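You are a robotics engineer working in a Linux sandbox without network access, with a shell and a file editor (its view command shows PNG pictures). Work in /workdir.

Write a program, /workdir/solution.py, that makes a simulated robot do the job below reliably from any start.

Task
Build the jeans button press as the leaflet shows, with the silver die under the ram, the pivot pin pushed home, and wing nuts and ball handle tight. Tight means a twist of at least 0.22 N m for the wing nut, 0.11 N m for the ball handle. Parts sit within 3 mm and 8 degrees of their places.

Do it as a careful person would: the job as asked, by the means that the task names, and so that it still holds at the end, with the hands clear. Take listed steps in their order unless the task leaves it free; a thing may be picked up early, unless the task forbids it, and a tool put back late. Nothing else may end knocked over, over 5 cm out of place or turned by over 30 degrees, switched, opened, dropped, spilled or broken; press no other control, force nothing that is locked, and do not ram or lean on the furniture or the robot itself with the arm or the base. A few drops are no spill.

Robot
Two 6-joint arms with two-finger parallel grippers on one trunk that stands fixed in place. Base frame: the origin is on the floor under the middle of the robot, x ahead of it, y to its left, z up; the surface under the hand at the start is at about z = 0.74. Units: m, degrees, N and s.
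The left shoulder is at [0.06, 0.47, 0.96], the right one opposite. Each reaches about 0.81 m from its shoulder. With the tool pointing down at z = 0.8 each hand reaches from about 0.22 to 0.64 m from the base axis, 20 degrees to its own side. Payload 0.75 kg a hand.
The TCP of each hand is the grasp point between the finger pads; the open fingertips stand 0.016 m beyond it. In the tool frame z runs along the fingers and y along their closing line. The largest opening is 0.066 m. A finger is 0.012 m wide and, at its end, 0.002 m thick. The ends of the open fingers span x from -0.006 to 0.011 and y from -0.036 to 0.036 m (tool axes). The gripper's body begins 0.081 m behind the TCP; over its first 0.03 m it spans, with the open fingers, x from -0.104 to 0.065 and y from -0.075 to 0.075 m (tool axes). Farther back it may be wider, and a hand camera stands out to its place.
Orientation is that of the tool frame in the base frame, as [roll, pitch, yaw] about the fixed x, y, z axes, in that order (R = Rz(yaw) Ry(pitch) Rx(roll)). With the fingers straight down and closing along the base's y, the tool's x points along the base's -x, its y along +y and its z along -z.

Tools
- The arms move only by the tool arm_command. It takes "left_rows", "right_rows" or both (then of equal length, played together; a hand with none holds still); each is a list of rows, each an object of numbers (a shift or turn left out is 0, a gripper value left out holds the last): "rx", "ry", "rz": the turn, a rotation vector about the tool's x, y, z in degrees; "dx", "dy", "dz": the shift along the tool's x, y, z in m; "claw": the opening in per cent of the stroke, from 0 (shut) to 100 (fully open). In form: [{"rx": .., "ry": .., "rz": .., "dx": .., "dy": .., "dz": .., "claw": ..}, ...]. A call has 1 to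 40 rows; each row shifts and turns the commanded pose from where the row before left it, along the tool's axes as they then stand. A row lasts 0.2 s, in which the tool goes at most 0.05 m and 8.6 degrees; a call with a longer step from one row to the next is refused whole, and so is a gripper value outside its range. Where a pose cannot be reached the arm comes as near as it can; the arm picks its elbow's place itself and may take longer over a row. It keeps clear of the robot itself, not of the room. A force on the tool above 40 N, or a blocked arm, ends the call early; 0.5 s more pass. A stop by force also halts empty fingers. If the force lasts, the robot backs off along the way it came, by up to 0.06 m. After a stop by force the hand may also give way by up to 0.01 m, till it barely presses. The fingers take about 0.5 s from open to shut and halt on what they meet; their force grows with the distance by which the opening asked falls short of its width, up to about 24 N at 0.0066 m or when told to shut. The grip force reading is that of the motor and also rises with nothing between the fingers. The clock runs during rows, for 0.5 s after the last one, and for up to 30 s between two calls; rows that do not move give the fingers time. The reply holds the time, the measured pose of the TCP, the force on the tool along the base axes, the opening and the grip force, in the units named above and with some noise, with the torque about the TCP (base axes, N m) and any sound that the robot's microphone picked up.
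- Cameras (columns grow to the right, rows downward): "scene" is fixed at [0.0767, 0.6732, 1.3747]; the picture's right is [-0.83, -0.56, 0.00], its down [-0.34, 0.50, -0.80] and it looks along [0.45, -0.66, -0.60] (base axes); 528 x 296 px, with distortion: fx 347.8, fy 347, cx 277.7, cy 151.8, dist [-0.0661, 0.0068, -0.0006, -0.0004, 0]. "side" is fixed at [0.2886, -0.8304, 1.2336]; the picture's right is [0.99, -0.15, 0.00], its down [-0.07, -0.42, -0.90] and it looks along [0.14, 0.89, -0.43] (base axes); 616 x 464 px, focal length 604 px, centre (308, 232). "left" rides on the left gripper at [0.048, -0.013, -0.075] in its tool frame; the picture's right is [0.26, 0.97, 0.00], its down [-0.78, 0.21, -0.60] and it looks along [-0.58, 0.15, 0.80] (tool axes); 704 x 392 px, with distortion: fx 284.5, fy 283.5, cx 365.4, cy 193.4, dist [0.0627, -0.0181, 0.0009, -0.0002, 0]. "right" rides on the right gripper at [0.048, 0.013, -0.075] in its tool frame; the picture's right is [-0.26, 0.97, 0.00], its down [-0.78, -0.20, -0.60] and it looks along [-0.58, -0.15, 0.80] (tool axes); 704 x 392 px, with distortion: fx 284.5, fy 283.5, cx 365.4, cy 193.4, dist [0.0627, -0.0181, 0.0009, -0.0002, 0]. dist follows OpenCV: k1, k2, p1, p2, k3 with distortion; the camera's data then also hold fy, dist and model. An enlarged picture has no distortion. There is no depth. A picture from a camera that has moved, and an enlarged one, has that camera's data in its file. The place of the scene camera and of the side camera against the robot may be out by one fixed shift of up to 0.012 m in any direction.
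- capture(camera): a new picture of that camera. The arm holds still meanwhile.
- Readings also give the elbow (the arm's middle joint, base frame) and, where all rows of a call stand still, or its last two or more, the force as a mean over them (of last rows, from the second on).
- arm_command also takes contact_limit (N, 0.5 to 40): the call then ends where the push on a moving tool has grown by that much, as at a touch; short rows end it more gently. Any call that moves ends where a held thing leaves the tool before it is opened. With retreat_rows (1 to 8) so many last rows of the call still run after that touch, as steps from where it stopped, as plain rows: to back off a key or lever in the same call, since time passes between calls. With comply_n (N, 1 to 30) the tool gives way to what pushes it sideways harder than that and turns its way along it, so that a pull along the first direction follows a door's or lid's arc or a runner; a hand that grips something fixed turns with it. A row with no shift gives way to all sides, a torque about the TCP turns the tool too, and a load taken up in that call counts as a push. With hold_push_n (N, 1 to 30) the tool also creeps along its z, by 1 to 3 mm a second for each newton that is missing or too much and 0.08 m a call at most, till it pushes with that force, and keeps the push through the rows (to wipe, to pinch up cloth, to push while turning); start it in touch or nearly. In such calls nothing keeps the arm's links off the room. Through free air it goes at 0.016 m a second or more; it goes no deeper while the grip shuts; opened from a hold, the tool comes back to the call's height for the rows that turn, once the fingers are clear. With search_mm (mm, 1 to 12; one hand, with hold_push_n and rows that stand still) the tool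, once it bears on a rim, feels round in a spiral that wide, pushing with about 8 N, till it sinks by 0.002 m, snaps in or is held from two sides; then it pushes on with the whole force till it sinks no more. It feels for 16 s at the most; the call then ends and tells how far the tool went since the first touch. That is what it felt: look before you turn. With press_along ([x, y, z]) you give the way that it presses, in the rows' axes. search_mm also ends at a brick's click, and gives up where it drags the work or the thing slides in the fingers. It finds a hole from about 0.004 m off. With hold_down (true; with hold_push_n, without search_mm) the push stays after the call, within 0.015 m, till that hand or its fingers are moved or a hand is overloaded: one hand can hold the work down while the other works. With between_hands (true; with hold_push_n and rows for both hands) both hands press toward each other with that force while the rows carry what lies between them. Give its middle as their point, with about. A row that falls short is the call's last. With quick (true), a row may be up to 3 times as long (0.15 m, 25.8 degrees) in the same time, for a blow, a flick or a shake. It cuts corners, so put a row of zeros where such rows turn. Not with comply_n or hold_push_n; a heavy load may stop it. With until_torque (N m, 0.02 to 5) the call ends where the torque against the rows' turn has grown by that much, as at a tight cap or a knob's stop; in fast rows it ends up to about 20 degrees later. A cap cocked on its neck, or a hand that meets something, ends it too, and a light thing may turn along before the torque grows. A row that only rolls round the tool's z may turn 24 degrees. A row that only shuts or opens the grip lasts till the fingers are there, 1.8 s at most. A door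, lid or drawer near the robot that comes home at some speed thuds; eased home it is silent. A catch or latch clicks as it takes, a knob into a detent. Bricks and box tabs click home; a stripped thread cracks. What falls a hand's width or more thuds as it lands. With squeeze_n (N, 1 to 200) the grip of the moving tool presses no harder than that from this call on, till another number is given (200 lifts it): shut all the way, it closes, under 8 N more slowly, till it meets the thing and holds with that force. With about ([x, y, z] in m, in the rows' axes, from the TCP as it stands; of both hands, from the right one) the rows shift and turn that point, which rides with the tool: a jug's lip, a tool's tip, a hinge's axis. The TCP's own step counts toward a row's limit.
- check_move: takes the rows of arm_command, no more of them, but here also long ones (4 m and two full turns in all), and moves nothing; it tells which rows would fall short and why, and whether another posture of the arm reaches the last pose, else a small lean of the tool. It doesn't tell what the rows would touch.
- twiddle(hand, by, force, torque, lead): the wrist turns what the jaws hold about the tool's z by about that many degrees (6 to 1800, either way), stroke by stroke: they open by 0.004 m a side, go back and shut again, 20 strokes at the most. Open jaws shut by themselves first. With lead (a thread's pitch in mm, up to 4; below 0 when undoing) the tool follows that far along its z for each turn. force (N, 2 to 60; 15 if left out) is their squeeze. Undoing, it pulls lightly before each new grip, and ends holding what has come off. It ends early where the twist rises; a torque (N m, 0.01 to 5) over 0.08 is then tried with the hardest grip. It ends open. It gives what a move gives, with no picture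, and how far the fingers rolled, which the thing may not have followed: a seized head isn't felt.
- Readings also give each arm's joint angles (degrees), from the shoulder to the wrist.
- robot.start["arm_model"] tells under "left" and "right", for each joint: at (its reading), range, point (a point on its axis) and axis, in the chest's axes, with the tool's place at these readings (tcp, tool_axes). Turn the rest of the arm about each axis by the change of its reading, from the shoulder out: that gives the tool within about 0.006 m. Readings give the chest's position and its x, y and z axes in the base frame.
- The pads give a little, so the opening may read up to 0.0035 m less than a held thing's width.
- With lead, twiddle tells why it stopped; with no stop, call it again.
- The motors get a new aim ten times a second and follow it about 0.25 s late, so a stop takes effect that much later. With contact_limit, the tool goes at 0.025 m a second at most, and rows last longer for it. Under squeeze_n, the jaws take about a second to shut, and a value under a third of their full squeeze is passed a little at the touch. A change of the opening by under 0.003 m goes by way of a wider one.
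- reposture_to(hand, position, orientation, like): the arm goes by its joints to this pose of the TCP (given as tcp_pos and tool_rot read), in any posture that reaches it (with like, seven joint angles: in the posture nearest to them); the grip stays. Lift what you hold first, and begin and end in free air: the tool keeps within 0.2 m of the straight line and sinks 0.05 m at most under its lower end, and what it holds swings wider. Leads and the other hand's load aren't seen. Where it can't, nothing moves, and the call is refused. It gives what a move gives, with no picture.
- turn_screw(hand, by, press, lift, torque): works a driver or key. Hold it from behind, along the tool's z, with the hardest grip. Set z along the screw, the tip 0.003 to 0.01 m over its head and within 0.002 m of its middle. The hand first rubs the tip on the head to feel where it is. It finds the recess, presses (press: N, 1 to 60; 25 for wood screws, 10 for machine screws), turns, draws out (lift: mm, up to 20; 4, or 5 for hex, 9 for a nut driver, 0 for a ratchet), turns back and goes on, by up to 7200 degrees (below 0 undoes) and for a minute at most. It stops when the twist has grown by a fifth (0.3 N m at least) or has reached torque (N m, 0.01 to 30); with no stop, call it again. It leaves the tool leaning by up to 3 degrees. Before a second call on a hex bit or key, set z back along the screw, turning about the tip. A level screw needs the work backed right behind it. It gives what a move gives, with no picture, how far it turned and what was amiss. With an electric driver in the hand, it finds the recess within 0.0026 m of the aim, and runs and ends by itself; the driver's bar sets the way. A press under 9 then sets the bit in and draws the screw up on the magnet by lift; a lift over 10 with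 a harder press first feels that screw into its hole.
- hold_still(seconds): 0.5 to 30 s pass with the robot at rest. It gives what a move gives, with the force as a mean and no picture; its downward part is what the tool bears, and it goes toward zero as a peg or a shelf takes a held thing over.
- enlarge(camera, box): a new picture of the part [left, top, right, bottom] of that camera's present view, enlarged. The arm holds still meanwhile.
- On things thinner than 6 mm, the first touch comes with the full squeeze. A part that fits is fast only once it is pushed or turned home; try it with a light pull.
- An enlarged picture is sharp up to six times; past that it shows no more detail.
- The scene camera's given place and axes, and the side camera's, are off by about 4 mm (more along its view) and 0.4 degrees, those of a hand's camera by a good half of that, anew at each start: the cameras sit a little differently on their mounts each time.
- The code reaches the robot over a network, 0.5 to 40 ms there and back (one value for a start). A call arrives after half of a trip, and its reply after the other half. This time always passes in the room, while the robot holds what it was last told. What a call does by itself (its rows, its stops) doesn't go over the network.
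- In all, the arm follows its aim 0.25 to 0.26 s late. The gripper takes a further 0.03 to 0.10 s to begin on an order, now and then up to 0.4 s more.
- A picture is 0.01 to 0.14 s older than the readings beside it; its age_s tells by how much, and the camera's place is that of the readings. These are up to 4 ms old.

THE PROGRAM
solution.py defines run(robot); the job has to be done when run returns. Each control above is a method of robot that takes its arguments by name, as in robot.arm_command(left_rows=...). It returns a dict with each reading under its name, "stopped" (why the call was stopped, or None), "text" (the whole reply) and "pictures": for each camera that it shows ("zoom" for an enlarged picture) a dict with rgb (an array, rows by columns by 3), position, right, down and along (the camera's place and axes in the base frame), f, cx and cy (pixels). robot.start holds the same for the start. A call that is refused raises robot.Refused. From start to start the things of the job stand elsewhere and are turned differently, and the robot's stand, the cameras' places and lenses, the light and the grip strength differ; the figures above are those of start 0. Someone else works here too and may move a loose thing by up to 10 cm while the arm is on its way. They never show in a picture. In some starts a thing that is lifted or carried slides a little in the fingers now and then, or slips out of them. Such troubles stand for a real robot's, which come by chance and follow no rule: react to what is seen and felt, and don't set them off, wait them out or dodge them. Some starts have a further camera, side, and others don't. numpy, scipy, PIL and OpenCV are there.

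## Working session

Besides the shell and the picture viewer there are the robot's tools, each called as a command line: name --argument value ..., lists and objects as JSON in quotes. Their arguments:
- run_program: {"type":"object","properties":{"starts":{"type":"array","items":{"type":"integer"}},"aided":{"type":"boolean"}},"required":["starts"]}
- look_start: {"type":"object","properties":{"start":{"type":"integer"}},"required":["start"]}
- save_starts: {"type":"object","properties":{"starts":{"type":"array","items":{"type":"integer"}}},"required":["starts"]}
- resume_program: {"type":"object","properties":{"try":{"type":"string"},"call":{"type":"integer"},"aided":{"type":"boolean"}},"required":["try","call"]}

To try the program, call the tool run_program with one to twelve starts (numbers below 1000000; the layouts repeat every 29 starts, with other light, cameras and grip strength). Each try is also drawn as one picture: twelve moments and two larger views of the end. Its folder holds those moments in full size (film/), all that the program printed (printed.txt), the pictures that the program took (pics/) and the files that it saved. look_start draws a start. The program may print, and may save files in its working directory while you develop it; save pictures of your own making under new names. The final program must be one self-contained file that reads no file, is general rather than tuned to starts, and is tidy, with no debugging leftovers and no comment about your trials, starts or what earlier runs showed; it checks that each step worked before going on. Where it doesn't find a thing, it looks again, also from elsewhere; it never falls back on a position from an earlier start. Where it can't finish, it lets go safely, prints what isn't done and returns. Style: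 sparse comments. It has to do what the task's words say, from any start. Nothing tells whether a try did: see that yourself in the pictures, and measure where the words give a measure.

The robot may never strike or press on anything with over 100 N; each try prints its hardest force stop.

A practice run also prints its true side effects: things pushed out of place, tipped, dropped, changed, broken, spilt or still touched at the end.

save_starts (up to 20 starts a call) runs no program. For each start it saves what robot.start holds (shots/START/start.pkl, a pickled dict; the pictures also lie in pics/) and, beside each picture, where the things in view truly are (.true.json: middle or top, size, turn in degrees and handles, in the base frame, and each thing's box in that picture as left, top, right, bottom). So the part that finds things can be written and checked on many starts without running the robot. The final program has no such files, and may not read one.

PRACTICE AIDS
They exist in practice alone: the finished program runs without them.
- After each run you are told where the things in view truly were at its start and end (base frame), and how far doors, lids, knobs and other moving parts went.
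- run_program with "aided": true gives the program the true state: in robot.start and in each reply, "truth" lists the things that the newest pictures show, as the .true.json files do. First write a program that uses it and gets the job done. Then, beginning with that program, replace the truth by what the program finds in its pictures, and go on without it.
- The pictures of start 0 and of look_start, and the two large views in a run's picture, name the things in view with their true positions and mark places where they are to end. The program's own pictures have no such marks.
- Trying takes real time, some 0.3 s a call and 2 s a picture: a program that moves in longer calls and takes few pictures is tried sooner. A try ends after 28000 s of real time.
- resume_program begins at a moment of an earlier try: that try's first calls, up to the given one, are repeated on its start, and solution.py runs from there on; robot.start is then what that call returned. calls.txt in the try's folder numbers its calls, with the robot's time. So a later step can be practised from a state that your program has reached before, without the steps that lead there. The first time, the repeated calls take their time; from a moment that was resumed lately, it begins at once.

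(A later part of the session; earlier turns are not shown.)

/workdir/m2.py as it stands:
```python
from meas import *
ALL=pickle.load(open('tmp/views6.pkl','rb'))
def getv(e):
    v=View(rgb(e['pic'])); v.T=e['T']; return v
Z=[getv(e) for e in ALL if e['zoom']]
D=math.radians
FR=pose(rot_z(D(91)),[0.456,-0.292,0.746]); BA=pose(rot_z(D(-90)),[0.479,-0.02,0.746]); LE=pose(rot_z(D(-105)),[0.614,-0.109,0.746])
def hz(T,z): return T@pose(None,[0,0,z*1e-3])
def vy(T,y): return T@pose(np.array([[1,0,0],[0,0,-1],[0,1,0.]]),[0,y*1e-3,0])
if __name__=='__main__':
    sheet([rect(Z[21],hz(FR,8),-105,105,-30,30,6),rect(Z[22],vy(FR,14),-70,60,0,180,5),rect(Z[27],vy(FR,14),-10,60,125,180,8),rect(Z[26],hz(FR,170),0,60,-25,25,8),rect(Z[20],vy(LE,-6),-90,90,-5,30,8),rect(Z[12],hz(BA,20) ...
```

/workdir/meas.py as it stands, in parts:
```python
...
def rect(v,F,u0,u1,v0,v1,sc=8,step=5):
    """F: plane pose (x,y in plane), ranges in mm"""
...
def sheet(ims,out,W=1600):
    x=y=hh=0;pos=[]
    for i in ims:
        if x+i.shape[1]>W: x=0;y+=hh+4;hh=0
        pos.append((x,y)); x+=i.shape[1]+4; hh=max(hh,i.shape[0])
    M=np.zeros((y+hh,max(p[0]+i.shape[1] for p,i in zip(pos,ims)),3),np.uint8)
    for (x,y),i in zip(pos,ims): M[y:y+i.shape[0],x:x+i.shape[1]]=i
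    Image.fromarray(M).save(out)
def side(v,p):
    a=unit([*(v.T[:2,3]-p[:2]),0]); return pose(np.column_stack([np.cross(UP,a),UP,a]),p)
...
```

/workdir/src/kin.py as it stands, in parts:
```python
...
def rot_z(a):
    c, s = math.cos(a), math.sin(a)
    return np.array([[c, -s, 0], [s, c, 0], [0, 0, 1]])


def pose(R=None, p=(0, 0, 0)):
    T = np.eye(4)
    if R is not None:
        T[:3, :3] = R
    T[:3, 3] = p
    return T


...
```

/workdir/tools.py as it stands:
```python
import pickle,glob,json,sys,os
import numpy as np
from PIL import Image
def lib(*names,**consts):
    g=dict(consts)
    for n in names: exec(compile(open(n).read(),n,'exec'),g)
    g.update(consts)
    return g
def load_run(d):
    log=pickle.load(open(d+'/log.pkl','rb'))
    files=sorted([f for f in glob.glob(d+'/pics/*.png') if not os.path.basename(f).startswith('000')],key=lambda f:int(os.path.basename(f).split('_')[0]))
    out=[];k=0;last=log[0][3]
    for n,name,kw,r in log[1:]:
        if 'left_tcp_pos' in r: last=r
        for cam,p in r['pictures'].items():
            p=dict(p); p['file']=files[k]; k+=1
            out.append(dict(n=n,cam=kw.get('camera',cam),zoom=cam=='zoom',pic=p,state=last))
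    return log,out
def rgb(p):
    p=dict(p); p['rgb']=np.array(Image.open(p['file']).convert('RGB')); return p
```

View /workdir/tmp/a.png

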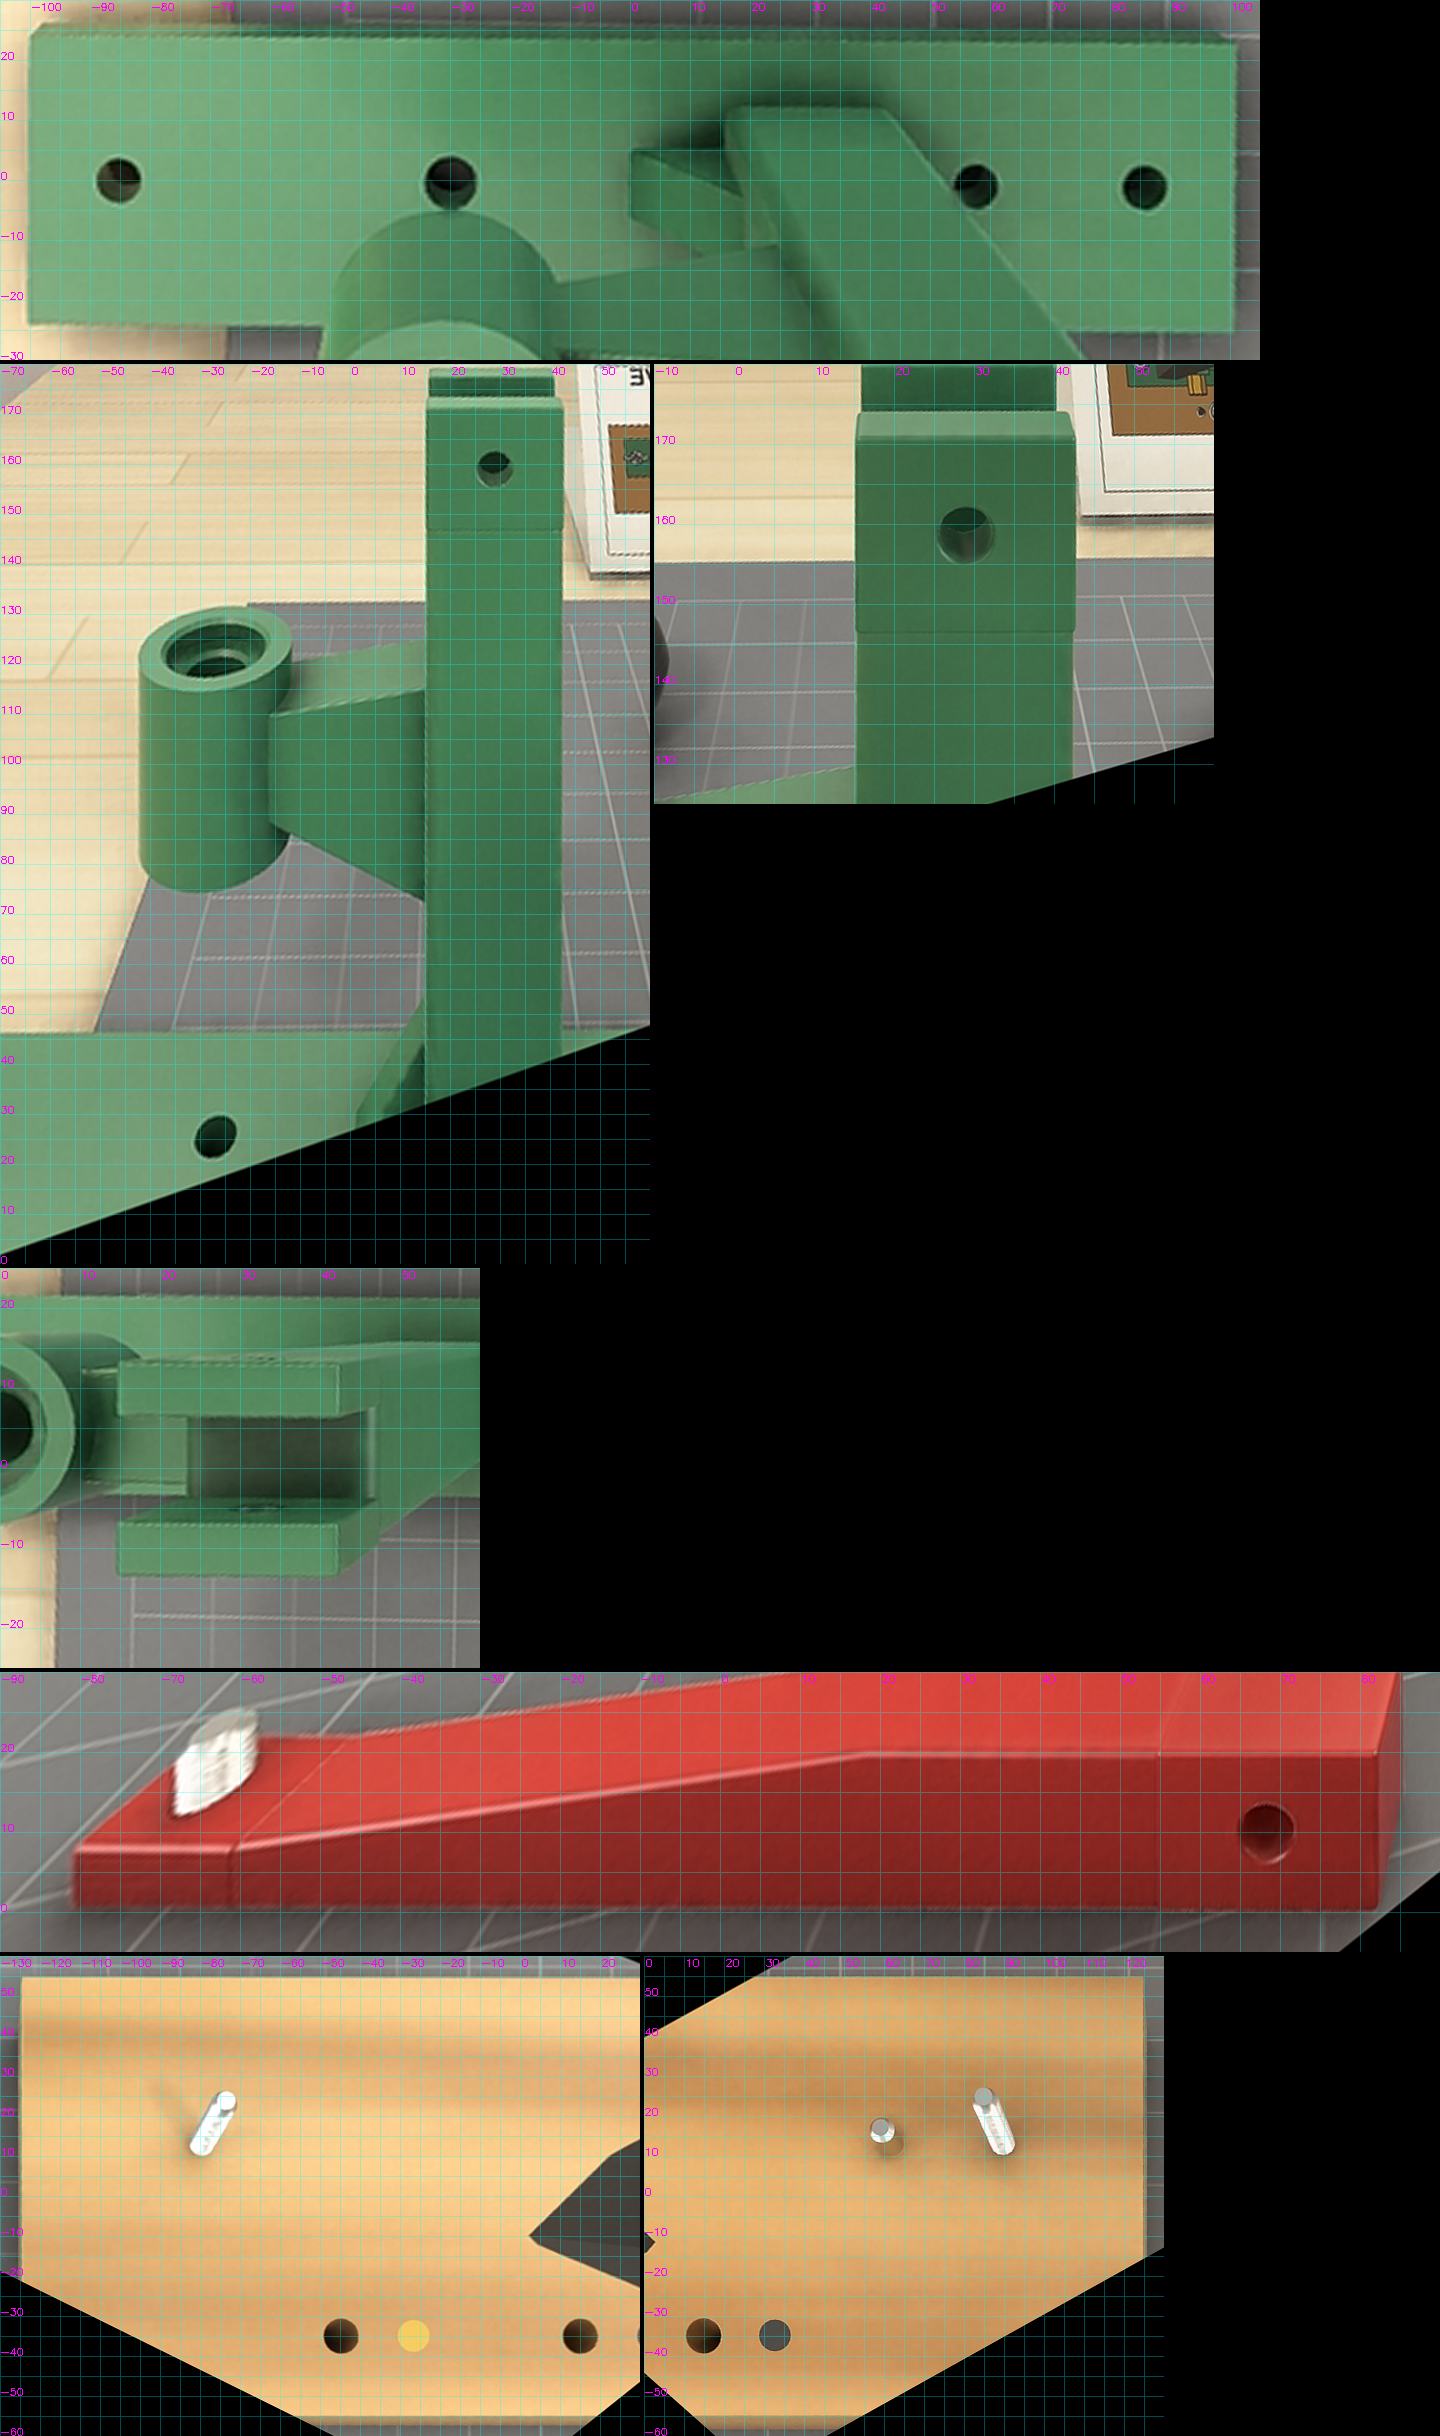

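```bash
cd /workdir
cat > m3.py <<'EOF'
from m2 import *
def P(*a): return np.array(a)
def plane(p,yaw): return vy(pose(rot_z(D(yaw)),p),0)
ims=[]
for k,p,r,h in((0,P(.408,.153,.746),14,32),(6,P(.568,.231,.746),14,32),(8,P(.535,.317,.746),14,32),(19,P(.613,-.348,.746),20,44)):
    ims.append(rect(Z[k],side(Z[k],p),-r,r,-6,h,12,2 if 0 else 5))
ims.append(rect(Z[13],plane(P(.581,.037,.746),42),-20,20,-5,22,12)); ims.append(rect(Z[13],plane(P(.581,.037,.746),222),-20,20,-5,22,12) if 0 else rect(Z[3],pose(rot_z(D(107)),[.329,.139,.755]),-20,20,-10,10,12))
ims.append(rect(Z[5],pose(rot_z(D(-90)),[.322,.05,.756]),-45,45,-12,12,10))
ims.append(rect(Z[10],side(Z[10],P(.35,.357,.74)),-16,16,-5,100,5))
ims.append(rect(Z[18],pose(None,[.378,-.21,.754]),-28,28,-12,12,12))
ims.append(rect(Z[28],hz(FR,118),-50,-10,-20,20,10)); ims.append(rect(Z[25],hz(FR,118),-50,-10,-20,20,10))
sheet(ims,'tmp/a.png')
F=[e for e in ALL if e['zoom']][29:]
ims=[]
for e in F[1:4:1]:
    v=getv(e); v.T=e['mount']; 
    ims.append(v.rgb); print(e['width'])
sheet(ims,'tmp/b.png',1420)
EOF
python3 m3.py
```

```text
0.04
0.02
0.006
```

View /workdir/tmp/a.png

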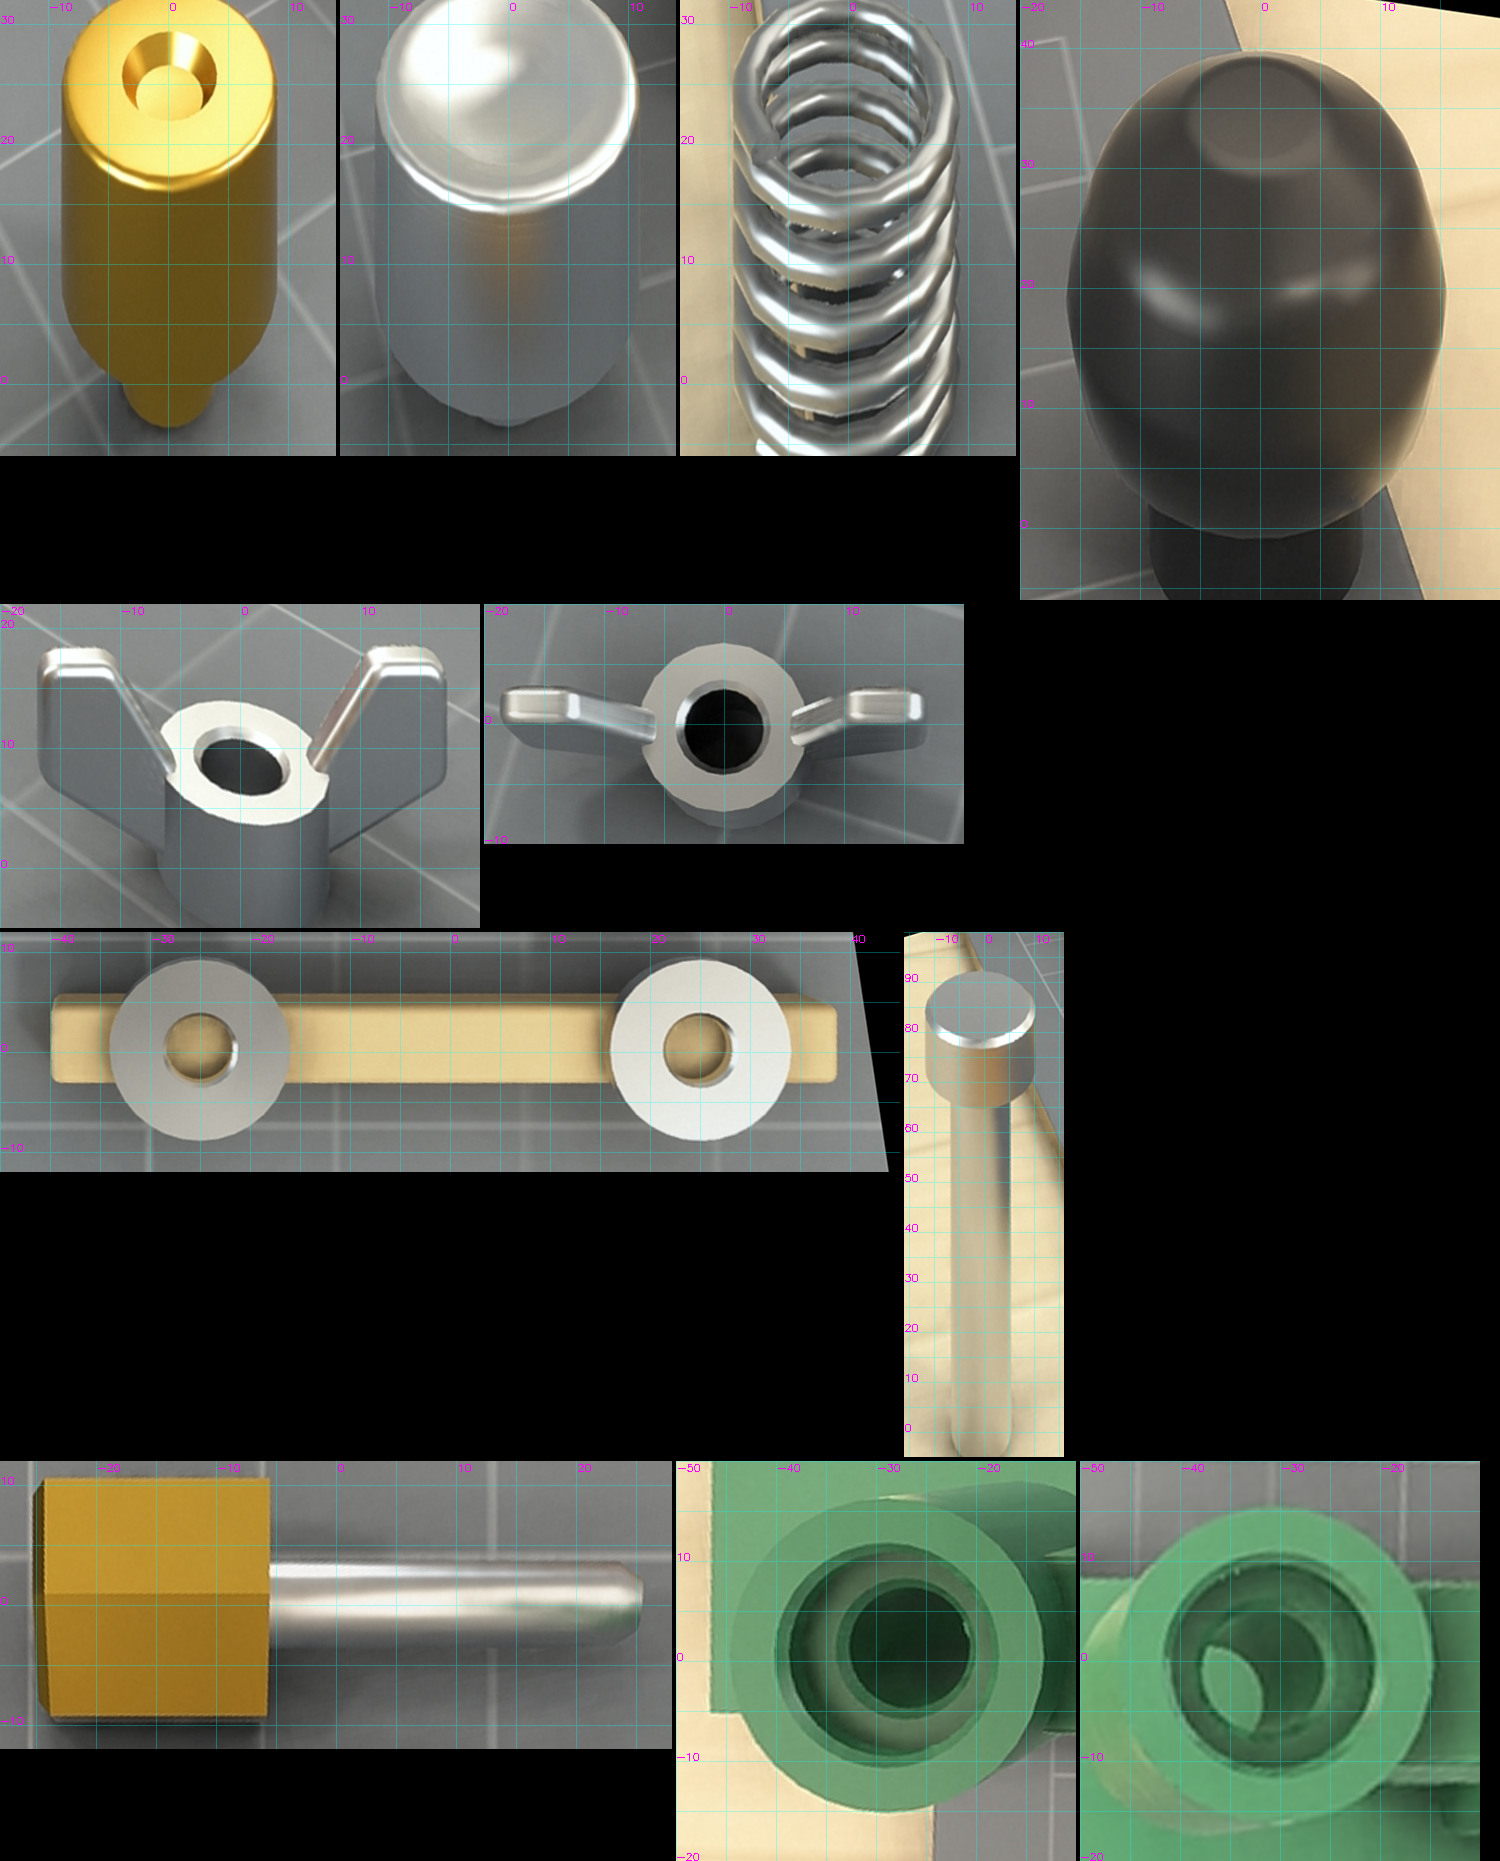

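View /workdir/tmp/b.png

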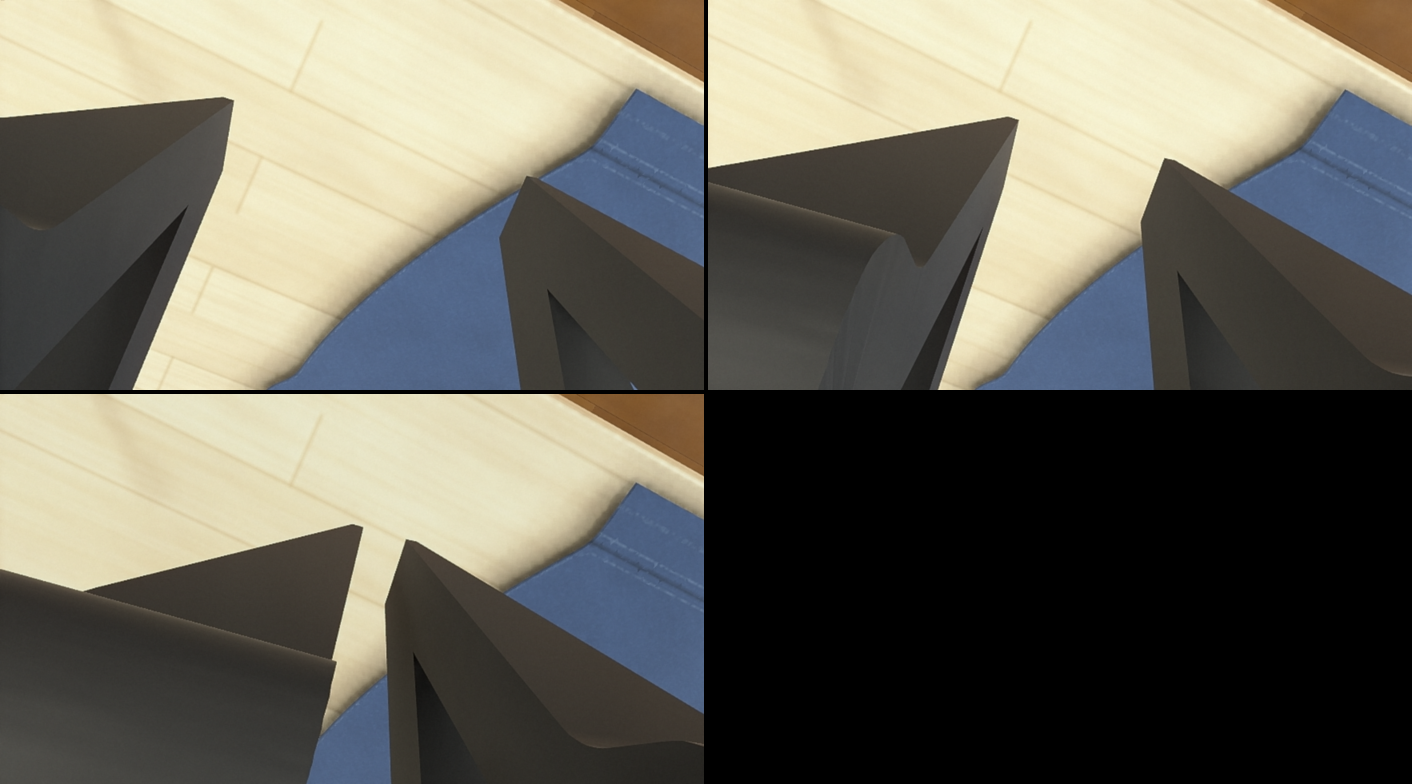

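```bash
cd /workdir; ls -la; ls src exp runs shots tmp; cat src/kin.py; cat src/cam.py
```

```text
total 100
drwxr-xr-x  9 agent agent  4096 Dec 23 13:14 .
drwxr-xr-x 22 root  root   4096 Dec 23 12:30 ..
-rw-r--r--  1 agent agent   906 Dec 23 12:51 an1.py
-rw-r--r--  1 agent agent  2499 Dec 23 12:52 an2.py
-rw-r--r--  1 agent agent  1971 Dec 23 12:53 an3.py
-rw-r--r--  1 agent agent  1864 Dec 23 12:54 an4.py
-rw-r--r--  1 agent agent  1377 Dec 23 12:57 an5.py
drwxr-xr-x  2 agent agent  4096 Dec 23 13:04 exp
-rw-r--r--  1 agent agent   711 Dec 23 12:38 lay.py
-rw-r--r--  1 agent agent   751 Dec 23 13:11 m2.py
-rw-r--r--  1 agent agent  1025 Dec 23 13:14 m3.py
-rw-r--r--  1 agent agent  3572 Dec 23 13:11 meas.py
-rw-r--r--  1 agent agent   525 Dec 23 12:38 mont.py
drwxr-xr-x  2 agent agent  4096 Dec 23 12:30 pics
drwxr-xr-x  9 agent agent  4096 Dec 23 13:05 runs
drwxr-xr-x 22 agent agent  4096 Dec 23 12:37 shots
-rw-r--r--  1 agent agent 15699 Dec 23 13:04 solution.py
drwxr-xr-x  2 agent agent  4096 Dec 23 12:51 src
drwxr-xr-x  3 agent agent  4096 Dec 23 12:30 start0
drwxr-xr-x  2 agent agent  4096 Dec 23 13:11 tmp
-rw-r--r--  1 agent agent   827 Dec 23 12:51 tools.py
exp:
basic.py
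e1.py
e2.py
e3.py

runs:
002_start0
003_start0
004_start0
004_start29
004_start58
005_start1
006_start0

shots:
0
1
10
11
12
13
14
15
16
17
18
19
2
3
4
5
6
7
8
9

src:
cam.py
devlog.py
kin.py

tmp:
a.png
b.png
cal.pkl
views6.pkl
import math
import numpy as np
import cv2
from scipy.spatial.transform import Rotation

UP = np.array([0.0, 0.0, 1.0])


def unit(v):
    v = np.asarray(v, float)
    return v / max(np.linalg.norm(v), 1e-12)


def rot(v):
    return cv2.Rodrigues(np.asarray(v, float))[0]


def rotvec(R):
    return Rotation.from_matrix(R).as_rotvec()


def rot_y(a):
    c, s = math.cos(a), math.sin(a)
    return np.array([[c, 0, s], [0, 1, 0], [-s, 0, c]])


def rot_z(a):
    c, s = math.cos(a), math.sin(a)
    return np.array([[c, -s, 0], [s, c, 0], [0, 0, 1]])


def pose(R=None, p=(0, 0, 0)):
    T = np.eye(4)
    if R is not None:
        T[:3, :3] = R
    T[:3, 3] = p
    return T


def inv(T):
    return pose(T[:3, :3].T, -T[:3, :3].T @ T[:3, 3])


def apply(T, P):
    return np.asarray(P, float) @ T[:3, :3].T + T[:3, 3]


def shifted(T, d):
    return pose(T[:3, :3], T[:3, 3] + np.asarray(d, float))


def wrap(a):
    return (a + math.pi) % (2 * math.pi) - math.pi


def tool_axes(yaw, tilt, roll=0.0):
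    """Fingers down, leaning by tilt so that they point toward yaw."""
    return rot_z(yaw) @ rot_y(math.pi - tilt) @ rot_z(roll)


class Chain:
    UPPER, FORE, HAND, CRANK = 0.3059, 0.300, 0.1997, math.radians(11.31)
    LOW = np.radians([-170, -100, 11.31, -170, -100, -172])
    HIGH = np.radians([170, 68.5, 172, 170, 122, 172])

    def __init__(self, shoulder):
        self.shoulder = np.asarray(shoulder, float)

    def frames(self, q):
        A = rot_z(q[0])
        elbow = self.shoulder + A @ rot_y(q[1] + self.CRANK)[:, 2] * self.UPPER
        F = A @ rot_y(q[1] + q[2])
        wrist = elbow + F[:, 2] * self.FORE
        G = F @ rot_z(q[3])
        R = G @ rot_y(q[4]) @ rot_z(q[5])
        axes = np.array([UP, A[:, 1], A[:, 1], F[:, 2], G[:, 1], R[:, 2]])
        points = np.array([self.shoulder, self.shoulder, elbow, wrist, wrist, wrist])
        return pose(R, wrist + R[:, 2] * self.HAND), axes, points

    def fk(self, q):
        return self.frames(q)[0]

    def ik(self, T, reach=0.597):
        w = T[:3, 3] - T[:3, 2] * self.HAND - self.shoulder
        d = math.sqrt(w @ w)
        if not 0.12 < d < reach:
            return None
        a, b = self.UPPER, self.FORE
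        lean = math.atan2(math.hypot(w[0], w[1]), w[2])
        q1 = lean - math.acos((a * a + d * d - b * b) / (2 * a * d)) - self.CRANK
        q2 = math.pi - math.acos((a * a + b * b - d * d) / (2 * a * b)) + self.CRANK
        q0 = math.atan2(w[1], w[0])
        M = (rot_z(q0) @ rot_y(q1 + q2)).T @ T[:3, :3]
        q4 = math.acos(max(-1.0, min(1.0, M[2, 2])))
        q = np.array([q0, q1, q2, math.atan2(M[1, 2], M[0, 2]), q4, math.atan2(M[2, 1], -M[2, 0])])
        return q if np.all(q >= self.LOW) and np.all(q <= self.HIGH) else None


class View:
    """A picture with its lens; T takes camera coordinates to the world."""

    def __init__(self, pic):
        self.rgb = np.asarray(pic['rgb'])
        self.h, self.w = self.rgb.shape[:2]
        self.f = np.array([pic['f'], pic.get('fy', pic['f'])], float)
        self.c = np.array([pic['cx'], pic['cy']], float) - PIXEL_CENTRE
        self.dist = np.array(pic.get('dist', [0] * 5), float)
        u, _, vt = np.linalg.svd(np.column_stack([pic['right'], pic['down'], pic['along']]))
        self.told = pose(u @ vt, pic['position'])
        self.T = self.told.copy()

    def _warp(self, n):
        k1, k2, p1, p2, k3 = self.dist
        x, y = n[..., 0], n[..., 1]
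        r = np.minimum(x * x + y * y, 2.6)
        g = 1 + r * (k1 + r * (k2 + r * k3))
        return np.stack([x * g + 2 * p1 * x * y + p2 * (r + 2 * x * x),
                         y * g + p1 * (r + 2 * y * y) + 2 * p2 * x * y], -1)

    def pixels(self, C):
        n = C[..., :2] / np.maximum(C[..., 2:], 1e-4)
        return (self._warp(n) if self.dist.any() else n) * self.f + self.c

    def project(self, P):
        return self.pixels((np.asarray(P, float) - self.T[:3, 3]) @ self.T[:3, :3])

    def normalised(self, px):
        d = (np.asarray(px, float) - self.c) / self.f
        n = d
        for _ in range(8 if self.dist.any() else 0):
            n = n + d - self._warp(n)
        return np.concatenate([n, np.ones_like(n[..., :1])], -1)

    def on_level(self, px, z):
        d = self.normalised(px) @ self.T[:3, :3].T
        return self.T[:3, 3] + d * ((z - self.T[2, 3]) / np.minimum(d[..., 2:], -1e-6))

    def inside(self, px, margin=0):
        return ((px[..., 0] >= margin) & (px[..., 0] <= self.w - 1 - margin)
                & (px[..., 1] >= margin) & (px[..., 1] <= self.h - 1 - margin))


def sample(img, px):
    px = np.asarray(px, np.float32)
    flat = px.reshape(-1, 2)
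    pad = -len(flat) % 256
    flat = np.concatenate([flat, np.zeros((pad, 2), np.float32)]).reshape(-1, 256, 2)
    if not len(flat):
        return np.zeros(px.shape[:-1] + img.shape[2:], img.dtype)
    out = cv2.remap(img, flat, None, cv2.INTER_LINEAR, borderMode=cv2.BORDER_REPLICATE)
    out = out.reshape((-1,) + img.shape[2:])
    return out[:len(out) - pad].reshape(px.shape[:-1] + img.shape[2:])


def grid_marks(view, sigma=1.0):
    """Points on thin pale lines over an even grey ground, and the lines' directions."""
    col = cv2.GaussianBlur(view.rgb.astype(np.float32), (0, 0), sigma)
    g = np.log(col.mean(2) + 8)
    xx, yy = cv2.Sobel(g, -1, 2, 0, ksize=3) / 4, cv2.Sobel(g, -1, 0, 2, ksize=3) / 4
    xy = cv2.Sobel(g, -1, 1, 1, ksize=3) / 4
    strength = np.hypot((xx - yy) / 2, xy) - (xx + yy) / 2
    a, b = cv2.GaussianBlur((yy - xx) / 2, (0, 0), 2), cv2.GaussianBlur(-xy, (0, 0), 2)
    v, u = np.nonzero((strength > 0.008) & (np.hypot(a, b) > 0.0018))
    angle = np.arctan2(b[v, u], a[v, u]) / 2
    n = np.column_stack([np.cos(angle), np.sin(angle)])
    p = np.column_stack([u, v]).astype(float)
    lo, mid, hi = sample(strength, p - n), strength[v, u], sample(strength, p + n)
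    keep = (mid > lo) & (mid >= hi) & view.inside(p, 5)
    p, n = p[keep], n[keep]
    p = p + n * (0.5 * (lo - hi) / np.minimum(lo - 2 * mid + hi, -1e-9))[keep, None]
    one, two, top = sample(col, p - 3.5 * sigma * n), sample(col, p + 3.5 * sigma * n), sample(col, p)
    level = one.mean(1) + 5
    keep = ((np.abs(one - two).max(1) < 0.1 * level) & (np.ptp(one, axis=1) < 0.42 * level)
            & (one[:, 0] < 1.17 * one[:, 2]) & (level > 35) & (level < 215) & (top.mean(1) < 1.6 * level))
    return p[keep], np.column_stack([-n[keep, 1], n[keep, 0]])


def level_by_grid(view, p, t, R):
    """Turns R till the marks' directions run along the world's x and y."""
    n = np.cross(view.normalised(p), view.normalised(p + t))
    n /= np.linalg.norm(n, axis=1, keepdims=True)
    for width in (0.2, 0.14, 0.1, 0.07, 0.05, 0.04, 0.03, 0.03):
        m = n @ R.T
        axis = (np.abs(m[:, 1]) < np.abs(m[:, 0])).astype(int)
        r = m[np.arange(len(m)), axis]
        J = np.cross(m, np.eye(3)[axis])
        w = 1 / (1 + (r / width) ** 2) ** 2
        R = rot(-np.linalg.solve((J.T * w) @ J + 0.5 * np.eye(3), J.T @ (w * r))) @ R
    return R, 1 - axis, np.abs(r) < 0.09


def grid_residuals(T, rays, across, focal):
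    """Distance in pixels of each mark from the nearest grid line, and its change with the pose."""
    d = rays @ T[:3, :3].T
    hit = T[:3, 3] + d * ((BOARD_Z - T[2, 3]) / np.minimum(d[:, 2:], -1e-3))
    i = np.arange(len(d))
    line = np.round((hit[i, across] - GRID_ORIGIN[across]) / GRID) * GRID + GRID_ORIGIN[across]
    foot = hit.copy()
    foot[i, across] = line
    arm = foot - T[:3, 3]
    n = np.cross(arm, np.eye(3)[1 - across])
    n /= np.linalg.norm(n, axis=1, keepdims=True)
    dist = np.linalg.norm(arm, axis=1)
    e = d / np.linalg.norm(d, axis=1, keepdims=True)
    r = focal * np.sum(n * e, 1)
    J = focal * np.hstack([n / dist[:, None], np.cross(e, n)])
    spacing = focal * GRID * np.abs(n[i, across]) / dist
    return r, J, spacing, hit


def nudge(T, x):
    return pose(rot(x[3:]) @ T[:3, :3], T[:3, 3] + x[:3])


def fit_grid(view, T, spread=0.1):
    """Camera pose from the board's grid, near T. Returns the pose, its information matrix and the marks' places."""
    p, t = grid_marks(view)
    ray = view.normalised(p) @ T[:3, :3].T
    keep = ray[:, 2] < -0.35 * np.linalg.norm(ray, axis=1)
    p, t = p[keep], t[keep]
    if len(p) < 200:
        return None
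    R, across, good = level_by_grid(view, p, t, T[:3, :3])
    rays, across = view.normalised(p[good]), across[good]
    if min(np.sum(across == 0), np.sum(across == 1)) < 60:
        return None
    d = rays @ R.T
    slope = d[:, :2] / -d[:, 2:]
    centre = np.median(slope, 0)
    weight = np.exp(-np.sum((slope - centre) ** 2, 1) / (2 * (0.07 / (T[2, 3] - BOARD_Z)) ** 2))
    heights = (T[2, 3] - BOARD_Z) * np.exp(np.linspace(-spread, spread, 41))
    sums = [np.exp(2j * np.pi / GRID * np.outer(heights, slope[across == k, k])) @ weight[across == k] for k in (0, 1)]
    best = np.argmax(np.abs(sums[0]) + np.abs(sums[1]))
    place = np.array([GRID_ORIGIN[k] - np.angle(sums[k][best]) * GRID / (2 * np.pi) for k in (0, 1)])
    expected = T[:3, 3] - (R - T[:3, :3]) @ [0, 0, 0.09]
    place += np.round((expected[:2] - place) / GRID) * GRID
    T = pose(R, [*place, BOARD_Z + heights[best]])
    apart = np.linalg.norm(slope - centre, axis=1) * heights[best]
    for radius, width in ((0.06, 0.2), (0.08, 0.15), (0.12, 0.12), (0.18, 0.1), (0.3, 0.06), (0.5, 0.04), (0.5, 0.03)):
        r, J, spacing, hit = grid_residuals(T, rays, across, view.f[0])
        scale = np.maximum(width * spacing, 0.4) if radius < 0.3 else np.clip(width * spacing, 0.4, 1.0)
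        w = (spacing > 6) / (1 + (r / scale) ** 2) ** 2 / (1 + (apart / radius) ** 6)
        H = (J.T * w) @ J
        T = nudge(T, -np.linalg.solve(H + np.diag([1e3] * 3 + [3e3] * 3), J.T @ (w * r)))
    r, J, spacing, hit = grid_residuals(T, rays, across, view.f[0])
    near = (np.abs(r) < 0.8) & (spacing > 6)
    if min(np.sum(near & (across == k)) for k in (0, 1)) < 60 or near.sum() < 0.55 * np.sum(spacing > 6):
        return None
    return T, H, hit[near], float(np.sqrt(np.mean(r[near] ** 2))), near.sum() / np.sum(spacing > 6)
```

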